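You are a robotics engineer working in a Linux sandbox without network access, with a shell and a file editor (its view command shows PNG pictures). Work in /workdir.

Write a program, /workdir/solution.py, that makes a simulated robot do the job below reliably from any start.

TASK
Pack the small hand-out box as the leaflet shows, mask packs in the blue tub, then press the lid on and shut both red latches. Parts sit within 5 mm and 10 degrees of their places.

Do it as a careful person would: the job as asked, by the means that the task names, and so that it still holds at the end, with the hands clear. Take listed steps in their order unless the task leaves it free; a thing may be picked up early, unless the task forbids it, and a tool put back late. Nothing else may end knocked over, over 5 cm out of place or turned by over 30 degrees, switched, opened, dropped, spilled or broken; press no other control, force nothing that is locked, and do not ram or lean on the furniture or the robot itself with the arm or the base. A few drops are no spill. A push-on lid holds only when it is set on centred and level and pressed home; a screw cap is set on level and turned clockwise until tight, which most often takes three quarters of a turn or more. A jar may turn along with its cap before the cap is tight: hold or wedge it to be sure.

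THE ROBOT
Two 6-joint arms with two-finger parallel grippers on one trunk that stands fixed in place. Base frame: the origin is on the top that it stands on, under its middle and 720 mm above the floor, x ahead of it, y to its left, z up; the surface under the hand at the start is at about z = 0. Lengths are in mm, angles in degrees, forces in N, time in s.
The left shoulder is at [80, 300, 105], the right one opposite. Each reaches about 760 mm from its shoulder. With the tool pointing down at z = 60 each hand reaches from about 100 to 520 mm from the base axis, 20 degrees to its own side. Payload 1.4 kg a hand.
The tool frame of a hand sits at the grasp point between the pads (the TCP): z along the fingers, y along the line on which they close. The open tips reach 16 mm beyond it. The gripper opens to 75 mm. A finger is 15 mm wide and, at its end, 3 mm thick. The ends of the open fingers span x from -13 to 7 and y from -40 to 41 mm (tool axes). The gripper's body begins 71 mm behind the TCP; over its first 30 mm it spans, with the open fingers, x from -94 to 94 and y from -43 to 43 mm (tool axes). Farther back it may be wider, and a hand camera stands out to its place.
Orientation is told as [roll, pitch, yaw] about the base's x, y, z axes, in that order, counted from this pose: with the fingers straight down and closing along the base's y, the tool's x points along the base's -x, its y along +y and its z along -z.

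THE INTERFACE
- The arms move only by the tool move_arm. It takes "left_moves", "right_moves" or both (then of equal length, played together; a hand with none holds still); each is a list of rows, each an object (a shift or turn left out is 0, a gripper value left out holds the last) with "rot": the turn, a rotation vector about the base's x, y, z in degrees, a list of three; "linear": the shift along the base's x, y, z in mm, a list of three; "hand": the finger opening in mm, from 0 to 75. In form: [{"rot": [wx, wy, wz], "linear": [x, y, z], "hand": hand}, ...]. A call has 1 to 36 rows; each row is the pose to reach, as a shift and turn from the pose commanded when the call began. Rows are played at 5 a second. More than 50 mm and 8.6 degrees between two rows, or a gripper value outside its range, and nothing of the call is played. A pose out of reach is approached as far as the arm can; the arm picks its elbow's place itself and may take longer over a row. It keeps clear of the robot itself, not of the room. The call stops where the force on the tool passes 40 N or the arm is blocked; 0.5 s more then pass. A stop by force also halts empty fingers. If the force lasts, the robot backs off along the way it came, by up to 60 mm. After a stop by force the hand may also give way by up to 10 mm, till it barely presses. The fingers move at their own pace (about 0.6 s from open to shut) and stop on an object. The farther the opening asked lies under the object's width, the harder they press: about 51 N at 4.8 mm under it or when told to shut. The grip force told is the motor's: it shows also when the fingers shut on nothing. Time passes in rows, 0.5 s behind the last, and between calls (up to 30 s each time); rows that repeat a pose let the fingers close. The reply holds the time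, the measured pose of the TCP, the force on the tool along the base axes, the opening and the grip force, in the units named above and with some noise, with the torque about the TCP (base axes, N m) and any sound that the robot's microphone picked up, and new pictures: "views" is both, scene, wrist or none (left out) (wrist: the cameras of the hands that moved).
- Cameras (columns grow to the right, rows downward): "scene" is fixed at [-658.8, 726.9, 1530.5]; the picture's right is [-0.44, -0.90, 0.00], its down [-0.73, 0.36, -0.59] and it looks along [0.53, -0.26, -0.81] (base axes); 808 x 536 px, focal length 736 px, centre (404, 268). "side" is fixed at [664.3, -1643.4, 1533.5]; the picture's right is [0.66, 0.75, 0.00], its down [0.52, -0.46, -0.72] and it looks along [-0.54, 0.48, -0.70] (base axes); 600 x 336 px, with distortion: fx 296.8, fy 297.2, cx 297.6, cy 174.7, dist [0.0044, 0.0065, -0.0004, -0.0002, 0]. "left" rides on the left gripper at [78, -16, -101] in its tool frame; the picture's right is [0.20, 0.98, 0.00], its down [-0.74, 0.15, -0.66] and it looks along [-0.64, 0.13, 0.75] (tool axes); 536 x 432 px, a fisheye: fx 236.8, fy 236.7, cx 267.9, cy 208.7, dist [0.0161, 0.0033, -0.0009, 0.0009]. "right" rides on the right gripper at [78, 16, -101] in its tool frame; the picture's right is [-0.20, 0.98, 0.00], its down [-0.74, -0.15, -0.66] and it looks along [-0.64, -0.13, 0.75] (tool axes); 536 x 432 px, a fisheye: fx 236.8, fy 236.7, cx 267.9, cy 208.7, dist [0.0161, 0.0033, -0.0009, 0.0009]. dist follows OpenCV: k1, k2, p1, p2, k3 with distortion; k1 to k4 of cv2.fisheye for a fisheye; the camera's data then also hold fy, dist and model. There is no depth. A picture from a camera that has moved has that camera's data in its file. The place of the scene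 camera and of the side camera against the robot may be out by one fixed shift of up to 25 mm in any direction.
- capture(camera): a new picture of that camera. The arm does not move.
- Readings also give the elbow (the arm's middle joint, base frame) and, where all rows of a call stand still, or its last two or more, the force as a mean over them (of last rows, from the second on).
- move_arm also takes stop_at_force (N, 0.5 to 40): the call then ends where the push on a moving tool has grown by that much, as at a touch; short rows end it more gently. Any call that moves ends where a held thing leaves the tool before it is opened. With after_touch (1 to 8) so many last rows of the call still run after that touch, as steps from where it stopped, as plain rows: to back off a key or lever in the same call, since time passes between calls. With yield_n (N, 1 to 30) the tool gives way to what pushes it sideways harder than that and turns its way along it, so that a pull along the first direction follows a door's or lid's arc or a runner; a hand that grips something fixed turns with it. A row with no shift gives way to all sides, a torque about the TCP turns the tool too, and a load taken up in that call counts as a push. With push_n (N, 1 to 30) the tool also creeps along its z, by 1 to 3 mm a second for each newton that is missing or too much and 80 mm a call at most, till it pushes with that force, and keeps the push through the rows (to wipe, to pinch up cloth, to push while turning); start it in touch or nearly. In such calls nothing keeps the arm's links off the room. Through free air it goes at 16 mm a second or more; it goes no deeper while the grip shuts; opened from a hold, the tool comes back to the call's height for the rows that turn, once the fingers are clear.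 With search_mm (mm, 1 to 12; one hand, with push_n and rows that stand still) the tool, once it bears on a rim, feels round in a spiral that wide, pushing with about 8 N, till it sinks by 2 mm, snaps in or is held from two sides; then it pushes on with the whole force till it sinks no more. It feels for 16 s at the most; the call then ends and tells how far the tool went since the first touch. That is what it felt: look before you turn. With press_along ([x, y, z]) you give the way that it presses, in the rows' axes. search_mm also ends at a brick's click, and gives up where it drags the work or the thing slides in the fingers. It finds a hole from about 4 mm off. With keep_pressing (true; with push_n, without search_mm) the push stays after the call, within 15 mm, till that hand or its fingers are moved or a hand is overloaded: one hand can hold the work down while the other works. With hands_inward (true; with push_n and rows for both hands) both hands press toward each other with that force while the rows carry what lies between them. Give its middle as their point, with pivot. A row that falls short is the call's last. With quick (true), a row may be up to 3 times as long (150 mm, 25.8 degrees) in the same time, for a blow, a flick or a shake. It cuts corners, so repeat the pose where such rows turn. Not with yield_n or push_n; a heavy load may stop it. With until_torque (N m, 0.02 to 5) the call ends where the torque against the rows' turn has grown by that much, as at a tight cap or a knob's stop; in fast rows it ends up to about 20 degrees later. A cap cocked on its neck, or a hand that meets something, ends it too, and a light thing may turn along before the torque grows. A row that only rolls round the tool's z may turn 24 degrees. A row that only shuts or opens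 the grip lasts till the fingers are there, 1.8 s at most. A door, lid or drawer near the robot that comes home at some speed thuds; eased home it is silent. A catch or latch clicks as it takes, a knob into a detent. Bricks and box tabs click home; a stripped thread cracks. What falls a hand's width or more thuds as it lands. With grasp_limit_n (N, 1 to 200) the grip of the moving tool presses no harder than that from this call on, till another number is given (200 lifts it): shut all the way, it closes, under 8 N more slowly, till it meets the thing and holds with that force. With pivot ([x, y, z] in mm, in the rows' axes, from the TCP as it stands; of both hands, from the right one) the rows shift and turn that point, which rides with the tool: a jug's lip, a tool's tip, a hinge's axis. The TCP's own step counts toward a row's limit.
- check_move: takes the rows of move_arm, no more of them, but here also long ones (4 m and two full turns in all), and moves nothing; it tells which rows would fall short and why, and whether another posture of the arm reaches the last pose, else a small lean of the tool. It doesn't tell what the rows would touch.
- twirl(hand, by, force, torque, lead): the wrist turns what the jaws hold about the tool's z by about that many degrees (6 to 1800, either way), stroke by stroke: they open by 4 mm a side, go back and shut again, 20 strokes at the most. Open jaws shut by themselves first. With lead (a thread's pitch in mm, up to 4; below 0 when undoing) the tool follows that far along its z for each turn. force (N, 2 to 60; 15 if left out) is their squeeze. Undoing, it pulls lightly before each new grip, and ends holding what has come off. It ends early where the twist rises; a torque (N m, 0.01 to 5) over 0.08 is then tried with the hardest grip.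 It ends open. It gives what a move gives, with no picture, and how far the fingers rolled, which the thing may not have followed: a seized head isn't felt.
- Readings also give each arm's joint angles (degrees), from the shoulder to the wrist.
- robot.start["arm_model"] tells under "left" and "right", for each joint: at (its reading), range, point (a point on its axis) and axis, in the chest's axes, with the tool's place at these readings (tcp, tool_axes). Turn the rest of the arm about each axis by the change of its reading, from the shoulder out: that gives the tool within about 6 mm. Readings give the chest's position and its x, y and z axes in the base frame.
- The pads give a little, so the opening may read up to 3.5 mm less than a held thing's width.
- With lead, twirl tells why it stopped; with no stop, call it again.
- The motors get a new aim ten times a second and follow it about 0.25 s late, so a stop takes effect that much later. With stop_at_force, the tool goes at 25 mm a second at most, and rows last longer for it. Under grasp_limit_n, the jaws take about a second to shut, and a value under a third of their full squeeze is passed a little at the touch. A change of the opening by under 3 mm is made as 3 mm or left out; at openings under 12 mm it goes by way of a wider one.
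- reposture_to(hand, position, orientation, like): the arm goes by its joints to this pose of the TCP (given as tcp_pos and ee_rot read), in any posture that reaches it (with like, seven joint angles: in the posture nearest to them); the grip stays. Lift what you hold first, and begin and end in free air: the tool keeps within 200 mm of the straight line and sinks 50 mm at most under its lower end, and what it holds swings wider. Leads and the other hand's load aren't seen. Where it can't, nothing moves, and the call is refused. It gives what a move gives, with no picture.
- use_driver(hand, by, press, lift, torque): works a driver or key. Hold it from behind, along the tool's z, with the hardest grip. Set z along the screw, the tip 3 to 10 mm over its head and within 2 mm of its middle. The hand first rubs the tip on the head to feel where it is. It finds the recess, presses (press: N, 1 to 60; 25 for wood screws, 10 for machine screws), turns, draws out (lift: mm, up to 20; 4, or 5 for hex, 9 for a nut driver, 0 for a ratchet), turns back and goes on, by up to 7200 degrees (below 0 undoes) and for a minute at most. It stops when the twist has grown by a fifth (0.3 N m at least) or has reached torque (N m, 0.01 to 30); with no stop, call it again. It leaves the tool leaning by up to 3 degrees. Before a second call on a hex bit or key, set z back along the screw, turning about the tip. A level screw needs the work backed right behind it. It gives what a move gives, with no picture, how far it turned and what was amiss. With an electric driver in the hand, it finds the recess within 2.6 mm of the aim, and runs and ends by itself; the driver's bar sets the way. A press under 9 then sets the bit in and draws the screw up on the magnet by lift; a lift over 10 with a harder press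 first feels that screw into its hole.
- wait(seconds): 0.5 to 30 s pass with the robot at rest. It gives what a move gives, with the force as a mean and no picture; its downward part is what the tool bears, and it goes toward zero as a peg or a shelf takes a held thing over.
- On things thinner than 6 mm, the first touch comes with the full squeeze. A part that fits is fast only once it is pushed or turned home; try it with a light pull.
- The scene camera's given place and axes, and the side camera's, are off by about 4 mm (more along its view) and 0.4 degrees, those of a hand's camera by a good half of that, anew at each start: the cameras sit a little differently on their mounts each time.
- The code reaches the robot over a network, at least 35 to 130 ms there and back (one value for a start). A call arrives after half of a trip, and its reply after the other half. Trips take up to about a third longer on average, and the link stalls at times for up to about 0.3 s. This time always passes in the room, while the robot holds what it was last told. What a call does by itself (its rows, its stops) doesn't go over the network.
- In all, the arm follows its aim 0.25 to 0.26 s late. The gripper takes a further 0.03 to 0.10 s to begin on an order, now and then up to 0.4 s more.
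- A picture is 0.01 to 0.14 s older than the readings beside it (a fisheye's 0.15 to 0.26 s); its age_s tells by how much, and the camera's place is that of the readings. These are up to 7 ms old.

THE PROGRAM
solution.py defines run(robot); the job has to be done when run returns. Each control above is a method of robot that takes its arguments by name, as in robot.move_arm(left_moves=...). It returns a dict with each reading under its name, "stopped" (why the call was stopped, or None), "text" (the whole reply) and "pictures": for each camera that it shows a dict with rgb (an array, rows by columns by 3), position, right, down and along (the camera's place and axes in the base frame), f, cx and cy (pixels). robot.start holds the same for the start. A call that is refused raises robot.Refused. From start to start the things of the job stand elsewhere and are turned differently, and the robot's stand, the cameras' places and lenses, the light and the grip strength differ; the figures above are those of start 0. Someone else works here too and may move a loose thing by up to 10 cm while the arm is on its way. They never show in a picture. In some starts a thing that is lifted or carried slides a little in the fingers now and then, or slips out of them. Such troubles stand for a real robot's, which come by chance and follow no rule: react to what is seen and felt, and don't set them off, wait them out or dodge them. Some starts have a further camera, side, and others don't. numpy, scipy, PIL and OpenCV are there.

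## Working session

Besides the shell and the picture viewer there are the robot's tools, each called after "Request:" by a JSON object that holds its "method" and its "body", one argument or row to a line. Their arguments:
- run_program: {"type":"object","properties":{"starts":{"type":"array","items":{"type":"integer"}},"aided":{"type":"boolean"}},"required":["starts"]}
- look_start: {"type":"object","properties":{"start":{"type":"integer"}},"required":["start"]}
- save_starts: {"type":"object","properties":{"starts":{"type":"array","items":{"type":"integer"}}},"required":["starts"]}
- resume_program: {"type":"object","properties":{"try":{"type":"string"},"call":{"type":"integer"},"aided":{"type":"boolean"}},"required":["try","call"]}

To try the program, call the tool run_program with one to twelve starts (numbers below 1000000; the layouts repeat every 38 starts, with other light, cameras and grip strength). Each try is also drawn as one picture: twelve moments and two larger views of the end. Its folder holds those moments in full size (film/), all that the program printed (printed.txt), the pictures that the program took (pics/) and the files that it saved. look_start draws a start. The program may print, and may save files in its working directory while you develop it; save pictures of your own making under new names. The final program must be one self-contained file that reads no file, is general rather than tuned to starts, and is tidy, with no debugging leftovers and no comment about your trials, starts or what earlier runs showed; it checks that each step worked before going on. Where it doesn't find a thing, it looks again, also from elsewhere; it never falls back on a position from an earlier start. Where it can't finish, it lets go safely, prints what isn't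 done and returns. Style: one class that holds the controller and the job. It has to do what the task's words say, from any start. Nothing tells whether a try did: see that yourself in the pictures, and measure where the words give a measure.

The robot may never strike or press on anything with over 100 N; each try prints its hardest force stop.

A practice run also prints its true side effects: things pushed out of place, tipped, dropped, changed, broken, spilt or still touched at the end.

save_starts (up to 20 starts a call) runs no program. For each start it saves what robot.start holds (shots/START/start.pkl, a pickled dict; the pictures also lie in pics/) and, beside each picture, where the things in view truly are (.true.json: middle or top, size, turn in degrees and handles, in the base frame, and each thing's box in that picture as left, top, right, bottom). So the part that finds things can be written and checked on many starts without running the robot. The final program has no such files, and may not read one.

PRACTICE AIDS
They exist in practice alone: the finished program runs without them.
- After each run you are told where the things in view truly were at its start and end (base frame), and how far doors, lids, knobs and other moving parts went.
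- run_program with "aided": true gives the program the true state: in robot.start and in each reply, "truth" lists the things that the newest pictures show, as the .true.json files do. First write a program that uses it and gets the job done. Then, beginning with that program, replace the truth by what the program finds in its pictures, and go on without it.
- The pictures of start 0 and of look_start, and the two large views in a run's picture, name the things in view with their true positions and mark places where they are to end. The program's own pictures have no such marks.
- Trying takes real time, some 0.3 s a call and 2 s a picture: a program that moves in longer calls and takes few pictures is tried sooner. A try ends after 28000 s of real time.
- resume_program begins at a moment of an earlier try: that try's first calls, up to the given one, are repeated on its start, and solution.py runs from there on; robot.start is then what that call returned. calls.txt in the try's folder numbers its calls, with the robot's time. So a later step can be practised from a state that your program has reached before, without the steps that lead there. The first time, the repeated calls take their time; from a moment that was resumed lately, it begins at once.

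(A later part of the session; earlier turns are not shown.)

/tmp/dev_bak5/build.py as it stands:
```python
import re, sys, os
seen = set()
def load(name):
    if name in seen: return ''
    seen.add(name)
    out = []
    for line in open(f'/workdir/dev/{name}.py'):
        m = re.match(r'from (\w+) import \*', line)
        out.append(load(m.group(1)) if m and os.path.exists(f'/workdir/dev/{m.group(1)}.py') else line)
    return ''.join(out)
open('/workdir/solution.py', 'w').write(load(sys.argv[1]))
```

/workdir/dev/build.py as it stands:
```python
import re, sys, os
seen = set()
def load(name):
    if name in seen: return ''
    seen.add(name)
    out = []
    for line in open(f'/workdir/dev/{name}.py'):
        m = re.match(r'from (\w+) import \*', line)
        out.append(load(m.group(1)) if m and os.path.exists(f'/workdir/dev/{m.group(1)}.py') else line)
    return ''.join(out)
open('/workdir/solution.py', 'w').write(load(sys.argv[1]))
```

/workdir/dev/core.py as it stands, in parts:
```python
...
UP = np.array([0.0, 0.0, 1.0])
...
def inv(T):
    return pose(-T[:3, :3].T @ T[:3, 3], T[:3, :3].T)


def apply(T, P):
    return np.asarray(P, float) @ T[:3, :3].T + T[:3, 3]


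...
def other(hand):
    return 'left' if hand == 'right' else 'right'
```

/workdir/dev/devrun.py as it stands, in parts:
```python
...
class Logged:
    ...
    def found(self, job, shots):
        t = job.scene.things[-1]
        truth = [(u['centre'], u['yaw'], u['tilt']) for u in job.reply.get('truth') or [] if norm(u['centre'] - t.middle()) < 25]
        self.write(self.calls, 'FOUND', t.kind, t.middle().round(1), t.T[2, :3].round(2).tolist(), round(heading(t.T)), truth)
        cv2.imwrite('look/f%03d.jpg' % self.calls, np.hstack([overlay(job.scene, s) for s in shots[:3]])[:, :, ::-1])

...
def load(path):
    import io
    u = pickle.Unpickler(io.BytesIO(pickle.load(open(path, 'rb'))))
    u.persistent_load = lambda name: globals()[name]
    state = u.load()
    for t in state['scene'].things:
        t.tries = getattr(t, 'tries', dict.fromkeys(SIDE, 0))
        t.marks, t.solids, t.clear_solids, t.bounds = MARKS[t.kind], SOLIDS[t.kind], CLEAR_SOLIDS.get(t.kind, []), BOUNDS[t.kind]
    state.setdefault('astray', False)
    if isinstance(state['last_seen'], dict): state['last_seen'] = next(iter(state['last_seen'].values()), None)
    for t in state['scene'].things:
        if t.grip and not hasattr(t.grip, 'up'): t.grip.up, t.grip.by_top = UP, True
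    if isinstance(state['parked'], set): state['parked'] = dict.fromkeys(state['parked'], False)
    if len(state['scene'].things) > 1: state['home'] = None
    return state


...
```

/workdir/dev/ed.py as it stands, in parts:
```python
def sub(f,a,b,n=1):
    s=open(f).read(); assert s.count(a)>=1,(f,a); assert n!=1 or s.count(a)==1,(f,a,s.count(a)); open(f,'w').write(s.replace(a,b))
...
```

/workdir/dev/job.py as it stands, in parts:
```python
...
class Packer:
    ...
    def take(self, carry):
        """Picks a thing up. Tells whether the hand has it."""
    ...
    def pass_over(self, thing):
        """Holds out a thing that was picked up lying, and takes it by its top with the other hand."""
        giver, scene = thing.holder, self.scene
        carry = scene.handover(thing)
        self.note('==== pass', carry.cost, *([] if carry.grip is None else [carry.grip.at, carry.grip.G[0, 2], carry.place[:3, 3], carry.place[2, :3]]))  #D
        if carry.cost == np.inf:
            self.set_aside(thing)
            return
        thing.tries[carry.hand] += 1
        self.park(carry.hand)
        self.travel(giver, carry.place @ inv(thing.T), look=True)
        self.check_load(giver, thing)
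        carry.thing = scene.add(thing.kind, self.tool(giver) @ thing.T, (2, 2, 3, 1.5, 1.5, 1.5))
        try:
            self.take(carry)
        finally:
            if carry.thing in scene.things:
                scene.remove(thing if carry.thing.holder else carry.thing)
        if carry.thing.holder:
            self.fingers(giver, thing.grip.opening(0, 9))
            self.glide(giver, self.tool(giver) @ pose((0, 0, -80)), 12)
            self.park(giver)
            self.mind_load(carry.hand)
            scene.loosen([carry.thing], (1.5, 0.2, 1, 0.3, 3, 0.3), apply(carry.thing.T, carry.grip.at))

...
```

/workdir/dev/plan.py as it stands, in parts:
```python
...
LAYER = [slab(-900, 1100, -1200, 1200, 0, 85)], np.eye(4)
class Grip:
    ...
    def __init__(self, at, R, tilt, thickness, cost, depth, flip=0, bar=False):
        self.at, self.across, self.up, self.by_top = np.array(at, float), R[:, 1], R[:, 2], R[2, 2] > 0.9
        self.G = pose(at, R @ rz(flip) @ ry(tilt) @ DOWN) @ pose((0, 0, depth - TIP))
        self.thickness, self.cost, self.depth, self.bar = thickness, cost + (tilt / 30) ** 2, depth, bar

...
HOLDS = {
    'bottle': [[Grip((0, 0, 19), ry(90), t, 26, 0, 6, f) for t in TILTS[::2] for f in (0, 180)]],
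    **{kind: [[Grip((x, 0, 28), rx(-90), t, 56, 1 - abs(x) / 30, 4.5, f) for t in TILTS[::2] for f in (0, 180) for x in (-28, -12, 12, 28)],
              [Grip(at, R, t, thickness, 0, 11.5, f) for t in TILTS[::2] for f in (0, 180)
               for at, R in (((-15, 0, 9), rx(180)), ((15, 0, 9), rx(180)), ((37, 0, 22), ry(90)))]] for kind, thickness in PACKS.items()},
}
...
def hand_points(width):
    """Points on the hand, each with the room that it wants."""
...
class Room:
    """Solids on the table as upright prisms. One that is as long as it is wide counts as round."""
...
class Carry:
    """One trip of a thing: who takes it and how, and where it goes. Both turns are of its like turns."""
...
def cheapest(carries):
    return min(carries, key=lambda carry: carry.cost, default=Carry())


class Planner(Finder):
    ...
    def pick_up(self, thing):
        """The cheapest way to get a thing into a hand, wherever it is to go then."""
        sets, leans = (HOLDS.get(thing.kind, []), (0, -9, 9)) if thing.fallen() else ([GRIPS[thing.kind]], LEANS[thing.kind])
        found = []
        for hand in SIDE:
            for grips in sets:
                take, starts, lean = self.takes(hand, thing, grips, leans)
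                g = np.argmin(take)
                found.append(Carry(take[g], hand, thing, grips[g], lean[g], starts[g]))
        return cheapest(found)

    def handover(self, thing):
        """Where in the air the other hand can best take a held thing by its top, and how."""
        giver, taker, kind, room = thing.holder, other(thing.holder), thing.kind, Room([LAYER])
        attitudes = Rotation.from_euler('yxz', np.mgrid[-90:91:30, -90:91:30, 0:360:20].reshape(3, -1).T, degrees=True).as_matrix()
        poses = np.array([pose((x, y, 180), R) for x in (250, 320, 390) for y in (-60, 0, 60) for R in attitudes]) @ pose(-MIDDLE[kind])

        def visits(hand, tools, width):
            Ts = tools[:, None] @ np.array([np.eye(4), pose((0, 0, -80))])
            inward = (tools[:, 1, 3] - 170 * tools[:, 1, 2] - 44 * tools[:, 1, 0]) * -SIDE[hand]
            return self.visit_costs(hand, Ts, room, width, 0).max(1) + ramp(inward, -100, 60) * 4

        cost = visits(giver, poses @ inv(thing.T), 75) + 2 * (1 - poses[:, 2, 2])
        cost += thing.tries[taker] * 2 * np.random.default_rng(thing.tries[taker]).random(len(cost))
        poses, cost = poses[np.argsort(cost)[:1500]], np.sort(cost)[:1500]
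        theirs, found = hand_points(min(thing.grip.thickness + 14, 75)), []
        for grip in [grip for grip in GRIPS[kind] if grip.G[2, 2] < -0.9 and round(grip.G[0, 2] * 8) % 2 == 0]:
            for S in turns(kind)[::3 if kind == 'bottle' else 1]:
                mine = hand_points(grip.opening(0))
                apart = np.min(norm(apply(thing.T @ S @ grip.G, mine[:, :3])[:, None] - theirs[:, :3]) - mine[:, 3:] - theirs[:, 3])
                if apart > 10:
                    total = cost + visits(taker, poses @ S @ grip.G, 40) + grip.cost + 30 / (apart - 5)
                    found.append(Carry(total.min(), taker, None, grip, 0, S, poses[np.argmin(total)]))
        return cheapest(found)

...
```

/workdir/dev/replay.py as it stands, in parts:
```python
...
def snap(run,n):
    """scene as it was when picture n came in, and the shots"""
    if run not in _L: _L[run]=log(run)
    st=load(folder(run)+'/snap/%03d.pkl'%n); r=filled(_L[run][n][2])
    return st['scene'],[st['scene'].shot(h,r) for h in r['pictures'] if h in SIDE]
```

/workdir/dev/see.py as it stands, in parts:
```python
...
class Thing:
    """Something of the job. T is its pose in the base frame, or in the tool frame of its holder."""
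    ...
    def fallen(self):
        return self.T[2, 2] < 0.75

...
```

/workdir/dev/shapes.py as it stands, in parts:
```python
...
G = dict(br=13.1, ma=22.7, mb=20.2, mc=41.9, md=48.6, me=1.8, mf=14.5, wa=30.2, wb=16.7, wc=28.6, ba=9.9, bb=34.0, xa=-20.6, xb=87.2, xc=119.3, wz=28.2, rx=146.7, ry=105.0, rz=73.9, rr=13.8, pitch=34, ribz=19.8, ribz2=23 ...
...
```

```bash
cd /workdir/dev; cat see.py; cat t41.py; cat ex8.py; cat nt.sh
```

```text
from shapes import *

# ---------------------------------------------------------------- pictures

ROWS = 304


def hull(V, eye):
    """Those of the points V that make their outline as seen from eye, in order."""
    d = unit(V.mean(0) - eye)
    u = unit(np.cross(d, (0.31, 0.52, 0.8)))
    Q = (V - eye) @ np.column_stack([u, np.cross(d, u), d])
    order = cv2.convexHull((1000 * Q[:, :2] / np.maximum(Q[:, 2:], 1)).astype(np.float32), returnPoints=False).ravel()
    return np.r_[order, order[0]]


def spread(V, order, step):
    """Evenly spaced places along a polyline: the two ends of each one's segment and its share of it."""
    a, b = order[:-1], order[1:]
    length = norm(V[b] - V[a])
    run = np.r_[0, np.cumsum(length)]
    n = max(1, int(run[-1] / step))
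    s = (np.arange(n) + 0.5) * run[-1] / n
    k = np.searchsorted(run, s) - 1
    return a[k], b[k], ((s - run[k]) / length[k])[:, None]


def sample(image, uv):
    uv = uv.astype(np.float32)
    if uv.ndim == 2:
        return sample(image, uv[:, None])[:, 0]
    return cv2.remap(image, uv[..., 0], uv[..., 1], cv2.INTER_LINEAR, borderMode=cv2.BORDER_CONSTANT)


def ramp(x, low, high):
    return np.clip((x - low) / (high - low), 0, 1)


class Shot:
    """A hand camera's picture: its lens, its colour maps and the arm's readings."""

    def __init__(self, hand, reply):
        pic = reply['pictures'][hand]
        self.hand, self.width = hand, reply[hand + '_width']
        self.q = ik(hand, read_pose(reply, hand))
        self.focal, self.centre = np.array([pic['f'], pic['fy']]), np.array([pic['cx'], pic['cy']])
        self.dist = np.r_[np.array(pic['dist'])[::-1], 1]
        self.rgb = pic['rgb'][:ROWS]
        self.slack = np.zeros(6)
        self.T = self.tool = self.clear = self.maps = self.patches = None

    def pixels(self, Q):
        r = np.hypot(Q[..., 0], Q[..., 1]) + 1e-9
        angle = np.arctan2(r, Q[..., 2])
        bent = angle * np.polyval(self.dist, np.minimum(angle * angle, 2.5))
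        return Q[..., :2] * (bent / r)[..., None] * self.focal + self.centre

    def project(self, P):
        return self.pixels((P - self.T[:3, 3]) @ self.T[:3, :3])

    def sees(self, uv):
        return sample(self.clear, uv) > 0.9

    def paint(self, image, V, value):
        """Fills the outline of a convex body in an image."""
        a, b, f = spread(V, hull(V, self.T[:3, 3]), 2.0)
        cv2.fillPoly(image, [self.project(V[a] + (V[b] - V[a]) * f).astype(np.int32)], value)

    def mask_hand(self):
        """Marks the pixels that lie in the lens's circle and not on the hand."""
        hidden = np.zeros(self.rgb.shape[:2], np.uint8)
        for V in [finger(self.width, s, k) for s in (1, -1) for k in range(3)] + [corners(slab(-90, 10, -48, 48, -75, -60))]:
            self.paint(hidden, apply(self.tool, V), 1)
        clear = np.zeros_like(hidden)
        cv2.circle(clear, tuple(self.centre.astype(int)), 260, 1, -1)
        clear[:2] = clear[-2:] = 0
        self.clear = (clear * (1 - cv2.dilate(hidden, np.ones((9, 9), np.uint8)))).astype(np.float32)

    def table_colours(self):
        x, y = np.meshgrid(np.arange(100, 520, 12.0), np.arange(-450, 600, 12.0))
        uv = self.project(np.c_[x.ravel(), y.ravel(), np.zeros(x.size)])
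        uv = uv[self.sees(uv)]
        return sample(cv2.blur(self.rgb, (3, 3)), uv).astype(float) if len(uv) else np.zeros((0, 3))

    def develop(self, tint):
        """Contrast maps to find edges in, and maps of how much each pixel looks like each kind of thing."""
        image = cv2.GaussianBlur(self.rgb.astype(np.float32), (0, 0), 0.7) / tint.astype(np.float32)
        level = np.percentile(image.mean(2)[self.clear > 0], 75)
        R, G, B = cv2.split(image / np.float32(level))
        Y = (R + G + B) / 3
        near, wide = cv2.GaussianBlur(Y, (0, 0), 3) + 0.1, cv2.GaussianBlur(Y, (0, 0), 10) + 0.1
        self.maps = [Y / wide, (G - R - 2 * np.maximum(B - G, 0)) / near, (B - R) / near, (R - B) / near, (R - G) / near,
                     -Y / wide, 3 * Y / wide]
        self.tones = np.dstack([R, G, B]) / near[..., None]
        u, v = (R - G) / (Y + 0.05), (G - B) / (Y + 0.05)
        blue = ramp(-u, 0.08, 0.22) * ramp(-v, 0.03, 0.13)
        self.hues = {GREEN: ramp(-u, 0.15, 0.35) * ramp(v, 0, 0.12), BLUE: blue, DARK: blue,
                     ORANGE: ramp(u, 0.25, 0.45) * ramp(v, 0.17, 0.32), RED: ramp(R - G - Y / 10, 0.02, 0.1) * ramp(0.4 * u - v, 0.02, 0.08)}
        lights = {GREEN: ramp(Y, 0.15, 0.3), BLUE: ramp(Y, 0.4, 0.6), DARK: ramp(-Y, -0.65, -0.45), ORANGE: ramp(Y, 0.25, 0.45), RED: 1}
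        self.patches = {colour: self.hues[colour] * light for colour, light in lights.items()}

    def contrast(self, colour, uv, n, half, offsets):
        """How much each offset along n looks like the end of a patch of that colour or, with a half width, like a bright strip."""
        def at(o):
            return uv[:, None] + n[:, None] * o[..., None]

        def fall(image, o):
            return sample(image, at(o - 0.8)) - sample(image, at(o + 0.8))

        offsets, image = np.broadcast_to(offsets, (len(uv), len(offsets))), self.maps[colour]
        if half.max() > 0:
            half = np.maximum(half, 1.2)[:, None]
            return np.sqrt(np.maximum(fall(image, offsets + half), 0) * np.maximum(-fall(image, offsets - half), 0))
        found = np.maximum(fall(image, offsets), 0)
        if colour in self.hues and colour != DARK:
            found += 0.35 * norm(fall(self.tones, offsets)) * sample(self.hues[colour], at(offsets - 2.2))
        return found


# ---------------------------------------------------------------- what is where

# An arm's errors: joint zeros, shift and tilt of its foot, the camera's mount, sag, joint gains.
ARM_SPREAD = np.array([1, 1, 1.2, 4, 3, 2.5] + [15, 10, 10, 0.7, 0.8] + [2.6, 2.6, 2.6, 0.25, 0.25, 0.25] + [0.1, 0.1, 0.35] + [0.006] * 6)
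ARM_MEAN = np.array([0, 0.4, -0.6, 0, 0, 0] + [0, 0, -2, 0, -0.7] + [0, 0, 0, -0.1, -0.2, 0] + [-0.03, 0.03, 0.3]
                    + [-0.004, -0.001, 0.006, -0.002, 0.005, -0.001])
# What changes in them from one posture to the next.
ARM_DRIFT = np.array([0.06, 0.06, 0.08, 0.15, 0.15, 0.15] + [0.4, 0.4, 0.3] + [0] * 17)
MOUNT = slice(11, 17)
NA = len(ARM_SPREAD)
SLACK = np.array([0.5, 0.5, 0.5, 0.15, 0.15, 0.15])
STANDING = np.array([12, 12, 0.3, 0.15, 0.15, 8])
EDGE_NOISE = 1.3


def joint_terms(q):
    """How each of the zeros, sags and gains bears on each joint."""
    lean, fore, pitch = np.radians([q[1], q[1] + q[2] - 90, q[1] + q[2] + q[3] - 180])
    wrist = -1.7 * np.sin(pitch)
    elbow = 4.9 * np.cos(fore - 0.24) + wrist
    sag = np.zeros((6, 3))
    sag[1, 0], sag[2, 1], sag[3, 2] = 8.5 * np.sin(lean) + elbow - 8.5, elbow - 5, wrist
    return np.hstack([np.eye(6), np.zeros((6, 11)), sag, np.diag(q - (0, 25, 73, 80, 90, 0))])


def pivoted(T, about):
    """The nudges of T for shifts and for turns about a point, as columns."""
    A = np.eye(6)
    A[:3, 3:] = np.radians(np.cross(np.eye(3), T[:3, 3] - about)).T
    return A


class Thing:
    """Something of the job. T is its pose in the base frame, or in the tool frame of its holder."""

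    def __init__(self, kind, T):
        self.kind, self.T = kind, T
        self.holder = self.grip = None
        self.packed = self.knocked = False
        self.marks, self.solids, self.clear_solids = MARKS[kind], SOLIDS[kind], CLEAR_SOLIDS.get(kind, [])
        self.bounds, self.tries = BOUNDS[kind], dict.fromkeys(SIDE, 0)

    def middle(self):
        return apply(self.T, MIDDLE[self.kind])

    def top(self):
        return apply(self.T, corners(self.bounds))[:, 2].max()

    def fallen(self):
        return self.T[2, 2] < 0.75

    def swings(self):
        """Whether it may turn between the pads. Small things only slide down, unless they have met something."""
        return self.knocked or self.kind in ('tub', 'lid')

    def play(self):
        """How much it is likely to move between the pads from one look to the next."""
        return np.array((1.2, 0.2, 1.4, 0.3, 1.4, 0.3) if self.swings() else (0.25, 0.1, 1.4, 0.15, 0.5, 0.15))


class Scene:
    """One joint estimate of the arms' errors and the things' poses, fitted to edges in the pictures."""

    def __init__(self, start):
        self.errors = {hand: ARM_MEAN for hand in SIDE}
        self.mount, self.tint, self.greys = {}, {}, {hand: [] for hand in SIDE}
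        for hand in SIDE:
            pic = start['pictures'][hand]
            axes = Rotation.from_matrix(np.column_stack([pic['right'], pic['down'], pic['along']])).as_matrix()
            self.mount[hand] = inv(read_pose(start, hand)) @ pose(pic['position'], axes)
        self.things = []
        self.cov = np.diag(np.tile(ARM_SPREAD, 2) ** 2)
        for hand in SIDE:
            A = np.zeros((3, 2 * NA))
            A[:, self.columns(hand)] = self.sensitivity(hand, ik(hand, polar(hand, 0, 340, 130)), np.eye(4))[:3]
            A[:, self.columns(hand)[MOUNT]] = 0
            self.cov = np.linalg.inv(np.linalg.inv(self.cov) + A.T @ A / 5.0 ** 2)

    def columns(self, what):
        if isinstance(what, str):
            return NA * list(SIDE).index(what) + np.arange(NA)
        return 2 * NA + 6 * self.things.index(what) + np.arange(6)

    def add(self, kind, T, spread_=STANDING):
        thing = Thing(kind, T)
        self.things.append(thing)
        self.cov = np.pad(self.cov, (0, 6))
        self.doubt(thing, spread_)
        return thing

    def remove(self, thing):
        columns = self.columns(thing)
        self.cov = np.delete(np.delete(self.cov, columns, 0), columns, 1)
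        self.things.remove(thing)

    def doubt(self, what, by, anew=False):
        columns = self.columns(what)
        if anew:
            self.cov[columns] = self.cov[:, columns] = 0
        self.cov[columns, columns] += np.square(by)

    def loosen(self, things, by, about):
        """Allows that the things have moved as one, by a shift and a turn about a point."""
        A = np.zeros((len(self.cov), 6))
        for thing in things:
            A[self.columns(thing)] = pivoted(thing.T, about)
        self.cov = self.cov + (A * np.square(by)) @ A.T

    def tie(self, thing, frame, place):
        """A thing stands at a place on a frame: it is as level as that, and from now on it moves with the frame."""
        thing.T = nudge(place, np.clip(gap(thing.T, place), -3, 3) * (1, 1, 0, 0, 0, 1))
        A = np.eye(len(self.cov))
        A[self.columns(thing)] = pivoted(thing.T, frame.T[:3, 3]) @ A[self.columns(frame)]
        self.cov = A @ self.cov @ A.T
        self.doubt(thing, (1, 1, 0.3, 0.4, 0.3, 0.7))

    def foot(self, hand):
        e, at = self.errors[hand], pose(shoulder(hand))
        return nudge(at, np.r_[e[6:11], 0]) @ inv(at)

    def true_pose(self, hand, q):
        """Where the tool really is when its joints read q."""
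        return self.foot(hand) @ fk(hand, q + joint_terms(q) @ self.errors[hand])

    def joints_for(self, hand, T):
        """What the joints read when the tool really is at T."""
        true = ik(hand, inv(self.foot(hand)) @ T)
        return true - joint_terms(true - self.errors[hand][:6]) @ self.errors[hand]

    def sensitivity(self, hand, q, mount):
        """The nudge of a frame on the tool for each of the arm's errors."""
        terms = joint_terms(q)
        points, axes, tool = chain(hand, q + terms @ self.errors[hand])
        at, R = apply(tool, mount[:3, 3]), tool[:3, :3]
        A = np.vstack([np.radians(np.cross(axes, at - points)).T, axes.T]) @ terms
        A[:3, 6:9], A[3:5, 9:11] = np.eye(3), np.eye(2)
        A[:3, 9:11] = np.radians(np.cross(np.eye(3)[:2], at - points[0])).T
        A[:3, 11:14] = A[3:, 14:17] = R
        return A

    def aim(self, shot):
        shot.tool = nudge(self.true_pose(shot.hand, shot.q), shot.slack)
        shot.T = shot.tool @ nudge(self.mount[shot.hand], self.errors[shot.hand][MOUNT])

    def shot(self, hand, reply):
        shot = Shot(hand, reply)
        self.aim(shot)
        shot.mask_hand()
        colours = shot.table_colours()
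        colours = colours[(colours.min(1) > 50) & (colours.max(1) < 250)]
        self.greys[hand].append(colours[::4] / colours[::4].mean(1, keepdims=True))
        greys = np.vstack(self.greys[hand][:12])
        shot.develop(np.median(greys, 0) if len(greys) > 30 else np.ones(3))
        return shot

    def place(self, thing, shot):
        return shot.tool @ thing.T if thing.holder else thing.T

    def hidden(self, shot, P, owner=None):
        """Which of the points lie behind a solid thing."""
        eye, out = shot.T[:3, 3], np.zeros(len(P), bool)
        for thing in self.things:
            if thing.holder not in (None, shot.hand):
                continue
            back = inv(self.place(thing, shot))
            boxes, start = np.array(thing.solids + thing.clear_solids * (thing.kind == 'lid')), apply(back, eye)
            ray = apply(back, P) - start + 1e-6
            ends = (boxes[None] - start) / ray[:, None, None]
            enter, leave = ends.min(2).max(2), ends.max(2).min(2)
            own = owner == self.things.index(thing)
            behind = (enter < leave) & (leave > 0) & (enter < (1 - np.where(own, 12, 1) / norm(ray))[:, None])
            behind[own, len(thing.solids):] = False
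            out |= behind.any(1)
        return out

    def edges(self, shot, things):
        """Points along the things' marks that the shot can show, with the direction across each mark."""
        eye, parts = shot.T[:3, 3], []
        for thing in things:
            T = self.place(thing, shot)
            local = apply(inv(T), eye)
            if thing.holder not in (None, shot.hand) or norm(local) > (800 if thing.kind == 'box' else 650):
                continue
            for k, (colour, half, V, facing) in enumerate(thing.marks):
                if half < 0 and shot.width > 1:
                    continue
                order = np.arange(len(V)) if half else hull(V, local)
                a, b, f = spread(V, order, 3.0 if colour == ORANGE or half < 0 else 6.0)
                P = V[a] + (V[b] - V[a]) * f
                across = unit(np.cross(V[b] - V[a], P - local))
                if np.sum(across * (P - V.mean(0))) < 0:
                    across = -across
                part = np.c_[P, apply(T, P), across @ T[:3, :3].T,
                             np.tile((self.things.index(thing), colour, half, k), (len(P), 1)), a, b, f]
                parts.append(part[np.sum(unit(P * facing) * unit(local - P), 1) > 0.36] if facing else part)
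        E = np.vstack(parts) if parts else np.zeros((0, 16))
        if len(E):
            E = E[shot.sees(shot.project(E[:, 3:6])) | (E[:, 11] < 0)]
        if len(E):
            E = E[~self.hidden(shot, E[:, 3:6], E[:, 9])]
        uv = shot.project(E[:, 3:6])
        step = shot.project(E[:, 3:6] + E[:, 6:9]) - uv
        return dict(local=E[:, :3], P=E[:, 3:6], across=E[:, 6:9], owner=E[:, 9].astype(int), colour=E[:, 10].astype(int),
                    uv=uv, n=unit(step), scale=norm(step), half=E[:, 11] * norm(step), mark=E[:, 12].astype(int), abf=E[:, 13:])

    def responses(self, shot, e, offsets):
        out = np.zeros((len(e['uv']), len(offsets)), np.float32)
        for colour, strip in set(zip(e['colour'], e['half'] > 0)):
            k = (e['colour'] == colour) & ((e['half'] > 0) == strip)
            out[k] = shot.contrast(colour, e['uv'][k], e['n'][k], e['half'][k], offsets)
        return out

    def measure(self, shot, things, reach):
        """Each edge point with how far off the picture shows it (pixels) and how clearly."""
        e = self.edges(shot, things)
        offsets = np.arange(-reach, reach + 0.1, 0.5)
        found = self.responses(shot, e, offsets)
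        rows, last = np.arange(len(found)), len(offsets) - 2
        k = np.clip(np.argmax(found * np.exp(-(offsets / reach) ** 2), 1), 1, last)
        for _ in range(2):
            k = np.clip(k + np.sign(found[rows, k + 1] - found[rows, k]).clip(0).astype(int) - (found[rows, k - 1] > found[rows, k]), 1, last)
        a, b, c = found[rows, k - 1], found[rows, k], found[rows, k + 1]
        e['off'] = offsets[k] + 0.5 * np.clip(0.5 * (a - c) / np.minimum(a - 2 * b + c, -1e-6), -1, 1)
        e['clarity'] = ramp(b, 0.025, np.where(e['colour'] == GREY, 0.08, 0.16)) * (b >= np.maximum(a, c))
        e['good'] = e['clarity'] * ramp(np.abs(e['off']) / np.maximum(e['scale'], 1.2), 1.6, 0.8)
        return e

    def slopes(self, e, about):
        """Pixels that each edge point moves across its mark for a nudge about a point."""
        g = e['across'] * e['scale'][:, None]
        return np.hstack([g, np.radians(np.cross(e['P'] - about, g))])

    def jacobian(self, shot, e):
        """Pixels that each edge point moves for each unknown; the last six columns are for the shot's own slack."""
        J = np.zeros((len(e['uv']), len(self.cov) + 6))
        arm = self.columns(shot.hand)
        J[:, arm] = -self.slopes(e, shot.T[:3, 3]) @ self.sensitivity(shot.hand, shot.q, self.mount[shot.hand])
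        J[:, -6:] = -self.slopes(e, shot.tool[:3, 3])
        for owner in np.unique(e['owner']):
            thing, k = self.things[owner], np.flatnonzero(e['owner'] == owner)
            slopes = self.slopes(e, self.place(thing, shot)[:3, 3])[k]
            if thing.holder:
                slopes = (slopes.reshape(-1, 3) @ shot.tool[:3, :3]).reshape(-1, 6)
                J[np.ix_(k, np.setdiff1d(np.arange(J.shape[1]), arm[MOUNT]))] = 0
            J[np.ix_(k, self.columns(thing))] = slopes
        return J

    def shift(self, step):
        for hand in SIDE:
            self.errors[hand] = self.errors[hand] + step[self.columns(hand)]
        for thing in self.things:
            thing.T = nudge(thing.T, step[self.columns(thing)])

    def state(self):
        return dict(self.errors), list(self.things), [thing.T for thing in self.things], self.cov.copy()

    def restore(self, state):
        self.errors, self.things, self.cov = dict(state[0]), list(state[1]), state[3].copy()
        for thing, T in zip(self.things, state[2]):
            thing.T = T

    def seek(self, shot, things):
        """Searches all that is still in doubt for the best match with one picture, and goes there."""
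        self.aim(shot)
        e = self.edges(shot, things)
        if len(e['uv']) < 12:
            return
        offsets = np.arange(-40, 40.1, 0.5)
        found = np.minimum(self.responses(shot, e, offsets), np.where(e['colour'] == GREY, 0.15, 0.4)[:, None])
        found = cv2.GaussianBlur(found, (0, 1), 2.5)
        found[:, [0, -1]] = 0
        L = np.linalg.cholesky(self.cov)
        U, S, V = (part[..., :8] if i < 2 else part[:8] for i, part in enumerate(np.linalg.svd(self.jacobian(shot, e)[:, :-6] @ L, False)))
        rng, rows = np.random.default_rng(0), np.arange(len(found))
        tries = np.vstack([np.zeros(8), rng.normal(size=(5000, 8))])
        for width in 0.55 ** np.arange(1, 8):
            at = np.clip(np.round(2 * (tries @ (U * S).T - offsets[0])).astype(int), 0, len(offsets) - 1)
            best = tries[np.argsort(0.05 * np.sum(tries ** 2, 1) - found[rows, at].sum(1))[:40]]
            tries = np.vstack([best, best[rng.integers(0, 40, 1500)] + rng.normal(size=(1500, 8)) * width])
        self.shift(L @ V.T @ best[0])
        self.aim(shot)

    def fit(self, shots, things, reaches=(5, 4, 3, 3), keep=True):
        """Draws the estimate toward the pictures. With keep, what they tell is also counted as known from now on."""
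        prior = np.linalg.inv(self.cov)
        n = len(prior)
        moved = np.concatenate([np.zeros(n)] + [shot.slack for shot in shots])
        for reach in reaches:
            H = np.zeros((len(moved), len(moved)))
            H[:n, :n], H[n:, n:] = prior, np.diag(np.tile(SLACK, len(shots)) ** -2)
            pull = -H @ moved
            for i, shot in enumerate(shots):
                self.aim(shot)
                e = shot.e = self.measure(shot, things, reach)
                J, k = self.jacobian(shot, e), np.r_[:n, n + 6 * i + np.arange(6)]
                weight = e['w'] = e['clarity'] / (1 + (e['off'] / (0.45 * reach)) ** 2) ** 2 / EDGE_NOISE ** 2
                H[np.ix_(k, k)] += J.T @ (J * weight[:, None])
                pull[k] += J.T @ (weight * e['off'])
            step = np.linalg.solve(H, pull)
            moved += step
            self.shift(step)
            for i, shot in enumerate(shots):
                shot.slack = moved[n + 6 * i:n + 6 * i + 6].copy()
                self.aim(shot)
        if keep:
            self.cov = np.linalg.inv(H)[:n, :n]

    def support(self, shots, thing):
        """The share of a thing's edge points that the pictures bear out, and how many of them they could show."""
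        found = [self.measure(shot, [thing], 3) for shot in shots]
        good = np.concatenate([e['good'] for e in found])
        return good.sum() / max(len(good), 1), len(good)

    def snap(self, shots, thing, axes, reaches=(8, 5, 3, 3)):
        """Draws one thing alone toward the pictures. The columns of axes are the nudges that it may take, each as large
        as is likely. Returns how much the pictures speak for the pose that it comes to."""
        moved = np.zeros(axes.shape[1])
        for reach in reaches:
            H, pull, evidence = np.eye(len(moved)), -moved, 0
            for shot in shots:
                e = self.measure(shot, [thing], reach)
                J = self.slopes(e, self.place(thing, shot)[:3, 3])
                J = (J.reshape(-1, 3) @ (shot.tool[:3, :3] if thing.holder else np.eye(3))).reshape(-1, 6) @ axes
                weight = e['clarity'] / (1 + (e['off'] / (0.45 * reach)) ** 2) ** 2 / EDGE_NOISE ** 2
                H, pull = H + J.T @ (J * weight[:, None]), pull + J.T @ (weight * e['off'])
                evidence += np.sum((e['good'] - 0.45) * np.minimum(e['scale'], 1.5))
            step = np.linalg.solve(H, pull)
            moved, thing.T = moved + step, nudge(thing.T, axes @ step)
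        return evidence - 0.5 * moved @ moved
from replay import *
# every hold has a handover?
sc,_=snap('027_start42',160)
for kind in ('wipes','bottle'):
  for si,grips in enumerate(HOLDS[kind]):
    for g in grips[::int(sys.argv[1])]:
        out=[]
        for hand in SIDE:
            t=Thing(kind,inv(g.G)); t.holder,t.grip=hand,g
            t0=time.time(); c=sc.handover(t)
            out.append('%.1f'%c.cost+('' if c.grip is None else ' at %s tilt %.1f pos %s up %s B %s'%(c.grip.at[0],c.grip.G[0,2],apply(c.place,MIDDLE[kind]),c.place[2,:3],(c.place@c.turn@c.grip.G)[:3,2])))
        print(kind,si,g.at,g.G[:3,2],g.G[:3,0],'|',' | '.join(out),'%.1fs'%(time.time()-t0))
from devrun import *

class Exp(Packer):
    def run(self):
        self.survey()
        self.robot.checkpoint(self)
        sc=self.scene
        for kind,tilt in (('wipes',0),('wipes',25),('mask',0),('mask',25),('bottle',0),('bottle',25)):
            def room(t): return min(norm(t.T[:2,3]-o.T[:2,3])-(90 if o.kind in('box','lid','tub') else 0) for o in sc.things if o is not t)-max(0,norm(t.T[:2,3]-shoulder('left' if t.T[1,3]>0 else 'right')[:2])-400)
            t=max(self.loose(kind),key=room)
            carry=sc.direct([t],[t.T])
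            self.note('====',kind,carry.hand,t.T[:2,3],room(t))
            if not self.take(carry): continue
            h=carry.hand
            T=self.tool(h)
            self.go(h,[nudge(raised(T,45),np.r_[0,0,0,T[:3,0]*tilt])],0.5)
            at=(self.tool(h)@t.T)[:3,3]
            sc.remove(t)
            self.fingers(h,40)
            self.lift(h,60,look=True)
            v=at-shoulder(h); out=SIDE[h]*np.degrees(np.arctan2(v[1],v[0]))
            for r,z,pitch,turn in ((np.hypot(*v[:2])+20,170,-20,0),(np.hypot(*v[:2])+25,95,-20,0)):
                self.travel(h,polar(h,out,r,z,pitch,turn),0,look=True)
            self.robot.checkpoint(self)
        for h in SIDE: self.park(h)
        self.robot.checkpoint(self)

def run(robot):
    try:
        begin(robot,Exp).run()
    except Exception:
        print(traceback.format_exc())
#!/bin/bash
# brief notes of a run
grep -E "rests|====|SLID|SLIP|ASIDE|NOT SEEN|lid at|latch|swung|heard|stop|LOST|SETBACK|FOUND${2}" /workdir/runs/$1/notes.txt | grep -v -E "changed by as much|stops so far" | cut -c1-150
```

```bash
cd /workdir/dev; cat > t42.py <<'E'
from replay import *
sc,_=snap('027_start42',160)
for kind in ('wipes','bottle'):
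  for si,grips in enumerate(HOLDS[kind]):
    for g in grips:
        t=Thing(kind,inv(g.G)); t.holder,t.grip='right',g
        t0=time.time(); c=sc.handover(t)
        print(kind,si,g.at,'z',g.G[:3,2].round(2).tolist(),'x',g.G[:3,0].round(2).tolist(),'| %.1f'%c.cost,'%.1fs'%(time.time()-t0))
E
timeout 550 python3 t42.py
```

```text
wipes 0 [-28.   0.  28.] z [0.67, -0.74, -0.0] x [-0.74, -0.67, -0.0] | 5.5 0.2s
wipes 0 [-12.   0.  28.] z [0.67, -0.74, -0.0] x [-0.74, -0.67, -0.0] | 6.8 0.2s
wipes 0 [12.  0. 28.] z [0.67, -0.74, -0.0] x [-0.74, -0.67, -0.0] | inf 0.1s
wipes 0 [28.  0. 28.] z [0.67, -0.74, -0.0] x [-0.74, -0.67, -0.0] | inf 0.1s
wipes 0 [-28.   0.  28.] z [-0.67, -0.74, -0.0] x [0.74, -0.67, 0.0] | inf 0.1s
wipes 0 [-12.   0.  28.] z [-0.67, -0.74, -0.0] x [0.74, -0.67, 0.0] | inf 0.1s
wipes 0 [12.  0. 28.] z [-0.67, -0.74, -0.0] x [0.74, -0.67, 0.0] | 4.8 0.2s
wipes 0 [28.  0. 28.] z [-0.67, -0.74, -0.0] x [0.74, -0.67, 0.0] | 3.5 0.2s
wipes 0 [-28.   0.  28.] z [0.47, -0.88, -0.0] x [-0.88, -0.47, -0.0] | 6.7 0.2s
wipes 0 [-12.   0.  28.] z [0.47, -0.88, -0.0] x [-0.88, -0.47, -0.0] | 7.7 0.1s
wipes 0 [12.  0. 28.] z [0.47, -0.88, -0.0] x [-0.88, -0.47, -0.0] | 8.9 0.1s
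wipes 0 [28.  0. 28.] z [0.47, -0.88, -0.0] x [-0.88, -0.47, -0.0] | 6.9 0.1s
wipes 0 [-28.   0.  28.] z [-0.47, -0.88, -0.0] x [0.88, -0.47, 0.0] | 5.4 0.2s
wipes 0 [-12.   0.  28.] z [-0.47, -0.88, -0.0] x [0.88, -0.47, 0.0] | 6.7 0.1s
wipes 0 [12.  0. 28.] z [-0.47, -0.88, -0.0] x [0.88, -0.47, 0.0] | 5.3 0.2s
wipes 0 [28.  0. 28.] z [-0.47, -0.88, -0.0] x [0.88, -0.47, 0.0] | 4.0 0.2s
wipes 0 [-28.   0.  28.] z [0.24, -0.97, -0.0] x [-0.97, -0.24, -0.0] | 8.3 0.1s
wipes 0 [-12.   0.  28.] z [0.24, -0.97, -0.0] x [-0.97, -0.24, -0.0] | 10.9 0.1s
wipes 0 [12.  0. 28.] z [0.24, -0.97, -0.0] x [-0.97, -0.24, -0.0] | 6.3 0.1s
wipes 0 [28.  0. 28.] z [0.24, -0.97, -0.0] x [-0.97, -0.24, -0.0] | 4.8 0.2s
wipes 0 [-28.   0.  28.] z [-0.24, -0.97, -0.0] x [0.97, -0.24, 0.0] | 4.1 0.2s
wipes 0 [-12.   0.  28.] z [-0.24, -0.97, -0.0] x [0.97, -0.24, 0.0] | 5.5 0.1s
wipes 0 [12.  0. 28.] z [-0.24, -0.97, -0.0] x [0.97, -0.24, 0.0] | 7.1 0.1s
wipes 0 [28.  0. 28.] z [-0.24, -0.97, -0.0] x [0.97, -0.24, 0.0] | 5.2 0.1s
wipes 0 [-28.   0.  28.] z [0.0, -1.0, -0.0] x [-1.0, 0.0, 0.0] | inf 0.1s
wipes 0 [-12.   0.  28.] z [0.0, -1.0, -0.0] x [-1.0, 0.0, 0.0] | 11.7 0.1s
wipes 0 [12.  0. 28.] z [0.0, -1.0, -0.0] x [-1.0, 0.0, 0.0] | 5.2 0.1s
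wipes 0 [28.  0. 28.] z [0.0, -1.0, -0.0] x [-1.0, 0.0, 0.0] | 4.0 0.2s
wipes 0 [-28.   0.  28.] z [0.0, -1.0, -0.0] x [1.0, -0.0, 0.0] | 4.2 0.2s
wipes 0 [-12.   0.  28.] z [0.0, -1.0, -0.0] x [1.0, -0.0, 0.0] | 5.3 0.1s
wipes 0 [12.  0. 28.] z [0.0, -1.0, -0.0] x [1.0, -0.0, 0.0] | 10.1 0.1s
wipes 0 [28.  0. 28.] z [0.0, -1.0, -0.0] x [1.0, -0.0, 0.0] | inf 0.1s
wipes 0 [-28.   0.  28.] z [-0.24, -0.97, -0.0] x [-0.97, 0.24, 0.0] | inf 0.1s
wipes 0 [-12.   0.  28.] z [-0.24, -0.97, -0.0] x [-0.97, 0.24, 0.0] | 8.9 0.1s
wipes 0 [12.  0. 28.] z [-0.24, -0.97, -0.0] x [-0.97, 0.24, 0.0] | 5.4 0.2s
wipes 0 [28.  0. 28.] z [-0.24, -0.97, -0.0] x [-0.97, 0.24, 0.0] | 4.2 0.2s
wipes 0 [-28.   0.  28.] z [0.24, -0.97, -0.0] x [0.97, 0.24, 0.0] | 4.3 0.2s
wipes 0 [-12.   0.  28.] z [0.24, -0.97, -0.0] x [0.97, 0.24, 0.0] | 5.1 0.2s
wipes 0 [12.  0. 28.] z [0.24, -0.97, -0.0] x [0.97, 0.24, 0.0] | 7.9 0.1s
wipes 0 [28.  0. 28.] z [0.24, -0.97, -0.0] x [0.97, 0.24, 0.0] | inf 0.1s
wipes 0 [-28.   0.  28.] z [-0.47, -0.88, -0.0] x [-0.88, 0.47, 0.0] | inf 0.1s
wipes 0 [-12.   0.  28.] z [-0.47, -0.88, -0.0] x [-0.88, 0.47, 0.0] | 7.8 0.1s
wipes 0 [12.  0. 28.] z [-0.47, -0.88, -0.0] x [-0.88, 0.47, 0.0] | 5.1 0.2s
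wipes 0 [28.  0. 28.] z [-0.47, -0.88, -0.0] x [-0.88, 0.47, 0.0] | 4.0 0.2s
wipes 0 [-28.   0.  28.] z [0.47, -0.88, 0.0] x [0.88, 0.47, 0.0] | 4.7 0.2s
wipes 0 [-12.   0.  28.] z [0.47, -0.88, 0.0] x [0.88, 0.47, 0.0] | 5.6 0.2s
wipes 0 [12.  0. 28.] z [0.47, -0.88, 0.0] x [0.88, 0.47, 0.0] | 7.8 0.1s
wipes 0 [28.  0. 28.] z [0.47, -0.88, 0.0] x [0.88, 0.47, 0.0] | inf 0.1s
wipes 0 [-28.   0.  28.] z [-0.67, -0.74, -0.0] x [-0.74, 0.67, 0.0] | inf 0.1s
wipes 0 [-12.   0.  28.] z [-0.67, -0.74, -0.0] x [-0.74, 0.67, 0.0] | 7.2 0.1s
wipes 0 [12.  0. 28.] z [-0.67, -0.74, -0.0] x [-0.74, 0.67, 0.0] | 4.8 0.2s
wipes 0 [28.  0. 28.] z [-0.67, -0.74, -0.0] x [-0.74, 0.67, 0.0] | 3.9 0.2s
wipes 0 [-28.   0.  28.] z [0.67, -0.74, 0.0] x [0.74, 0.67, 0.0] | 4.5 0.2s
wipes 0 [-12.   0.  28.] z [0.67, -0.74, 0.0] x [0.74, 0.67, 0.0] | 5.1 0.2s
wipes 0 [12.  0. 28.] z [0.67, -0.74, 0.0] x [0.74, 0.67, 0.0] | 7.0 0.1s
wipes 0 [28.  0. 28.] z [0.67, -0.74, 0.0] x [0.74, 0.67, 0.0] | inf 0.1s
wipes 1 [-15.   0.   9.] z [0.67, 0.0, 0.74] x [-0.74, 0.0, 0.67] | 5.8 0.4s
wipes 1 [15.  0.  9.] z [0.67, 0.0, 0.74] x [-0.74, 0.0, 0.67] | 5.3 0.4s
wipes 1 [37.  0. 22.] z [-0.74, 0.0, -0.67] x [-0.67, 0.0, 0.74] | inf 0.1s
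wipes 1 [-15.   0.   9.] z [-0.67, 0.0, 0.74] x [0.74, 0.0, 0.67] | 5.3 0.4s
wipes 1 [15.  0.  9.] z [-0.67, 0.0, 0.74] x [0.74, 0.0, 0.67] | 5.8 0.5s
wipes 1 [37.  0. 22.] z [-0.74, 0.0, 0.67] x [-0.67, -0.0, -0.74] | 4.0 0.3s
wipes 1 [-15.   0.   9.] z [0.47, 0.0, 0.88] x [-0.88, 0.0, 0.47] | 5.8 0.5s
wipes 1 [15.  0.  9.] z [0.47, 0.0, 0.88] x [-0.88, 0.0, 0.47] | 5.7 0.5s
wipes 1 [37.  0. 22.] z [-0.88, 0.0, -0.47] x [-0.47, 0.0, 0.88] | 5.2 0.2s
wipes 1 [-15.   0.   9.] z [-0.47, 0.0, 0.88] x [0.88, 0.0, 0.47] | 5.7 0.5s
wipes 1 [15.  0.  9.] z [-0.47, 0.0, 0.88] x [0.88, 0.0, 0.47] | 5.8 0.5s
wipes 1 [37.  0. 22.] z [-0.88, 0.0, 0.47] x [-0.47, -0.0, -0.88] | 3.5 0.3s
wipes 1 [-15.   0.   9.] z [0.24, 0.0, 0.97] x [-0.97, 0.0, 0.24] | 6.4 0.5s
wipes 1 [15.  0.  9.] z [0.24, 0.0, 0.97] x [-0.97, 0.0, 0.24] | 6.2 0.5s
wipes 1 [37.  0. 22.] z [-0.97, 0.0, -0.24] x [-0.24, 0.0, 0.97] | 3.7 0.3s
wipes 1 [-15.   0.   9.] z [-0.24, 0.0, 0.97] x [0.97, 0.0, 0.24] | 6.2 0.5s
wipes 1 [15.  0.  9.] z [-0.24, 0.0, 0.97] x [0.97, 0.0, 0.24] | 6.4 0.5s
wipes 1 [37.  0. 22.] z [-0.97, 0.0, 0.24] x [-0.24, -0.0, -0.97] | 3.3 0.3s
wipes 1 [-15.   0.   9.] z [0.0, 0.0, 1.0] x [-1.0, 0.0, 0.0] | 6.5 0.4s
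wipes 1 [15.  0.  9.] z [0.0, 0.0, 1.0] x [-1.0, 0.0, 0.0] | 6.3 0.4s
wipes 1 [37.  0. 22.] z [-1.0, 0.0, -0.0] x [-0.0, 0.0, 1.0] | 3.8 0.3s
wipes 1 [-15.   0.   9.] z [0.0, 0.0, 1.0] x [1.0, 0.0, -0.0] | 6.3 0.4s
wipes 1 [15.  0.  9.] z [0.0, 0.0, 1.0] x [1.0, 0.0, -0.0] | 6.5 0.4s
wipes 1 [37.  0. 22.] z [-1.0, 0.0, -0.0] x [0.0, -0.0, -1.0] | 3.6 0.2s
wipes 1 [-15.   0.   9.] z [-0.24, 0.0, 0.97] x [-0.97, -0.0, -0.24] | 6.1 0.4s
wipes 1 [15.  0.  9.] z [-0.24, 0.0, 0.97] x [-0.97, -0.0, -0.24] | 6.1 0.4s
wipes 1 [37.  0. 22.] z [-0.97, 0.0, 0.24] x [0.24, 0.0, 0.97] | 4.3 0.3s
wipes 1 [-15.   0.   9.] z [0.24, 0.0, 0.97] x [0.97, 0.0, -0.24] | 6.1 0.4s
wipes 1 [15.  0.  9.] z [0.24, 0.0, 0.97] x [0.97, 0.0, -0.24] | 6.1 0.4s
wipes 1 [37.  0. 22.] z [-0.97, -0.0, -0.24] x [0.24, -0.0, -0.97] | 3.6 0.2s
wipes 1 [-15.   0.   9.] z [-0.47, 0.0, 0.88] x [-0.88, -0.0, -0.47] | 6.0 0.4s
wipes 1 [15.  0.  9.] z [-0.47, 0.0, 0.88] x [-0.88, -0.0, -0.47] | 5.2 0.4s
wipes 1 [37.  0. 22.] z [-0.88, 0.0, 0.47] x [0.47, 0.0, 0.88] | 4.3 0.3s
wipes 1 [-15.   0.   9.] z [0.47, 0.0, 0.88] x [0.88, 0.0, -0.47] | 5.2 0.4s
wipes 1 [15.  0.  9.] z [0.47, 0.0, 0.88] x [0.88, 0.0, -0.47] | 6.0 0.4s
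wipes 1 [37.  0. 22.] z [-0.88, -0.0, -0.47] x [0.47, -0.0, -0.88] | 5.5 0.1s
wipes 1 [-15.   0.   9.] z [-0.67, 0.0, 0.74] x [-0.74, -0.0, -0.67] | 6.5 0.5s
wipes 1 [15.  0.  9.] z [-0.67, 0.0, 0.74] x [-0.74, -0.0, -0.67] | 4.6 0.4s
wipes 1 [37.  0. 22.] z [-0.74, 0.0, 0.67] x [0.67, 0.0, 0.74] | 4.6 0.3s
wipes 1 [-15.   0.   9.] z [0.67, 0.0, 0.74] x [0.74, 0.0, -0.67] | 4.6 0.4s
wipes 1 [15.  0.  9.] z [0.67, 0.0, 0.74] x [0.74, 0.0, -0.67] | 6.5 0.4s
wipes 1 [37.  0. 22.] z [-0.74, -0.0, -0.67] x [0.67, -0.0, -0.74] | inf 0.1s
bottle 0 [ 0.  0. 19.] z [-0.74, 0.0, -0.67] x [-0.67, 0.0, 0.74] | inf 0.1s
bottle 0 [ 0.  0. 19.] z [-0.74, 0.0, 0.67] x [-0.67, -0.0, -0.74] | 4.1 0.3s
bottle 0 [ 0.  0. 19.] z [-0.88, 0.0, -0.47] x [-0.47, 0.0, 0.88] | inf 0.1s
bottle 0 [ 0.  0. 19.] z [-0.88, 0.0, 0.47] x [-0.47, -0.0, -0.88] | 4.7 0.3s
bottle 0 [ 0.  0. 19.] z [-0.97, 0.0, -0.24] x [-0.24, 0.0, 0.97] | 4.1 0.2s
bottle 0 [ 0.  0. 19.] z [-0.97, 0.0, 0.24] x [-0.24, -0.0, -0.97] | 5.6 0.3s
bottle 0 [ 0.  0. 19.] z [-1.0, 0.0, -0.0] x [-0.0, 0.0, 1.0] | 3.8 0.3s
bottle 0 [ 0.  0. 19.] z [-1.0, 0.0, -0.0] x [0.0, -0.0, -1.0] | inf 0.1s
bottle 0 [ 0.  0. 19.] z [-0.97, 0.0, 0.24] x [0.24, 0.0, 0.97] | 4.0 0.4s
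bottle 0 [ 0.  0. 19.] z [-0.97, -0.0, -0.24] x [0.24, -0.0, -0.97] | inf 0.1s
bottle 0 [ 0.  0. 19.] z [-0.88, 0.0, 0.47] x [0.47, 0.0, 0.88] | 4.0 0.4s
bottle 0 [ 0.  0. 19.] z [-0.88, -0.0, -0.47] x [0.47, -0.0, -0.88] | inf 0.1s
bottle 0 [ 0.  0. 19.] z [-0.74, 0.0, 0.67] x [0.67, 0.0, 0.74] | 4.5 0.4s
bottle 0 [ 0.  0. 19.] z [-0.74, -0.0, -0.67] x [0.67, -0.0, -0.74] | inf 0.1s
```

```bash
cd /workdir/dev; cat > /tmp/e1.py <<'E'
from ed import *
sub('plan.py', "        self.thickness, self.cost, self.depth, self.bar = thickness, cost + (tilt / 30) ** 2, depth, bar",
 "        self.tilt, self.thickness, self.cost, self.depth, self.bar = tilt, thickness, cost + (tilt / 30) ** 2, depth, bar")
sub('plan.py', """                g = np.argmin(take)
                found.append(Carry(take[g], hand, thing, grips[g], lean[g], starts[g]))
        return cheapest(found)

    def handover(self, thing):
        \"\"\"Where in the air the other hand can best take a held thing by its top, and how.\"\"\"
        giver, taker, kind, room = thing.holder, other(thing.holder), thing.kind, Room([LAYER])
""", """                found += [Carry(take[g], hand, thing, grips[g], lean[g], starts[g]) for g in np.argsort(take)[:8] if take[g] < np.inf]
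        for carry in found if thing.fallen() else []:
            carry.cost += self.handover(thing, carry.hand, inv(carry.grip.G), carry.grip.thickness).cost / 2
        return cheapest(found)

    def handover(self, thing, giver, held, thickness):
        \"\"\"Where in the air the other hand can best take by its top a thing that lies as held in the giver's, and how.\"\"\"
        taker, kind, room = other(giver), thing.kind, Room([LAYER])
""")
sub('plan.py', "cost = visits(giver, poses @ inv(thing.T), 75)", "cost = visits(giver, poses @ inv(held), 75)")
sub('plan.py', "hand_points(min(thing.grip.thickness + 14, 75)), []", "hand_points(min(thickness + 14, 75)), []")
sub('plan.py', "if grip.G[2, 2] < -0.9 and round(grip.G[0, 2] * 8) % 2 == 0]:", "if grip.tilt in (-14, 0, 14)]:")
sub('plan.py', "apply(thing.T @ S @ grip.G, mine[:, :3])", "apply(held @ S @ grip.G, mine[:, :3])")
sub('job.py', "carry = scene.handover(thing)", "carry = scene.handover(thing, giver, thing.T, thing.grip.thickness)")
sub('devrun.py', "        if t.grip and not hasattr(t.grip, 'up'): t.grip.up, t.grip.by_top = UP, True", "        if t.grip and not hasattr(t.grip, 'up'): t.grip.up, t.grip.by_top = UP, True")
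E
cat ed.py; PYTHONPATH=. python3 /tmp/e1.py; python3 build.py devrun; echo '{"minutes": 45, "resume": ["027_start42", 159]}' > conf.json; ls ../runs/027_start42/ck | tr '\n' ' '; sed -n 150,165p ../runs/027_start42/calls.txt | cut -c1-150
```

```text
def sub(f,a,b,n=1):
    s=open(f).read(); assert s.count(a)>=1,(f,a); assert n!=1 or s.count(a)==1,(f,a,s.count(a)); open(f,'w').write(s.replace(a,b))
def between(f,a,b,new):
    s=open(f).read(); i=s.index(a); j=s.index(b,i) if b else len(s); open(f,'w').write(s[:i]+new+s[j:])
000.pkl 019.pkl 028.pkl 041.pkl 055.pkl 067.pkl 081.pkl 094.pkl 108.pkl 124.pkl 138.pkl 152.pkl 159.pkl 182.pkl 191.pkl 214.pkl 217.pkl 245.pkl 272.pkl 301.pkl 328.pkl 357.pkl 384.pkl 413.pkl 150 457.1 s move_arm
151 458.3 s move_arm
152 460.9 s move_arm
153 466.8 s move_arm
154 469.9 s move_arm
155 472.4 s move_arm
156 475.0 s move_arm
157 476.6 s move_arm
158 479.2 s move_arm
159 480.8 s wait
160 484.4 s move_arm
161 488.7 s move_arm
162 492.0 s move_arm
163 498.2 s move_arm
164 500.8 s move_arm
165 507.8 s move_arm
```

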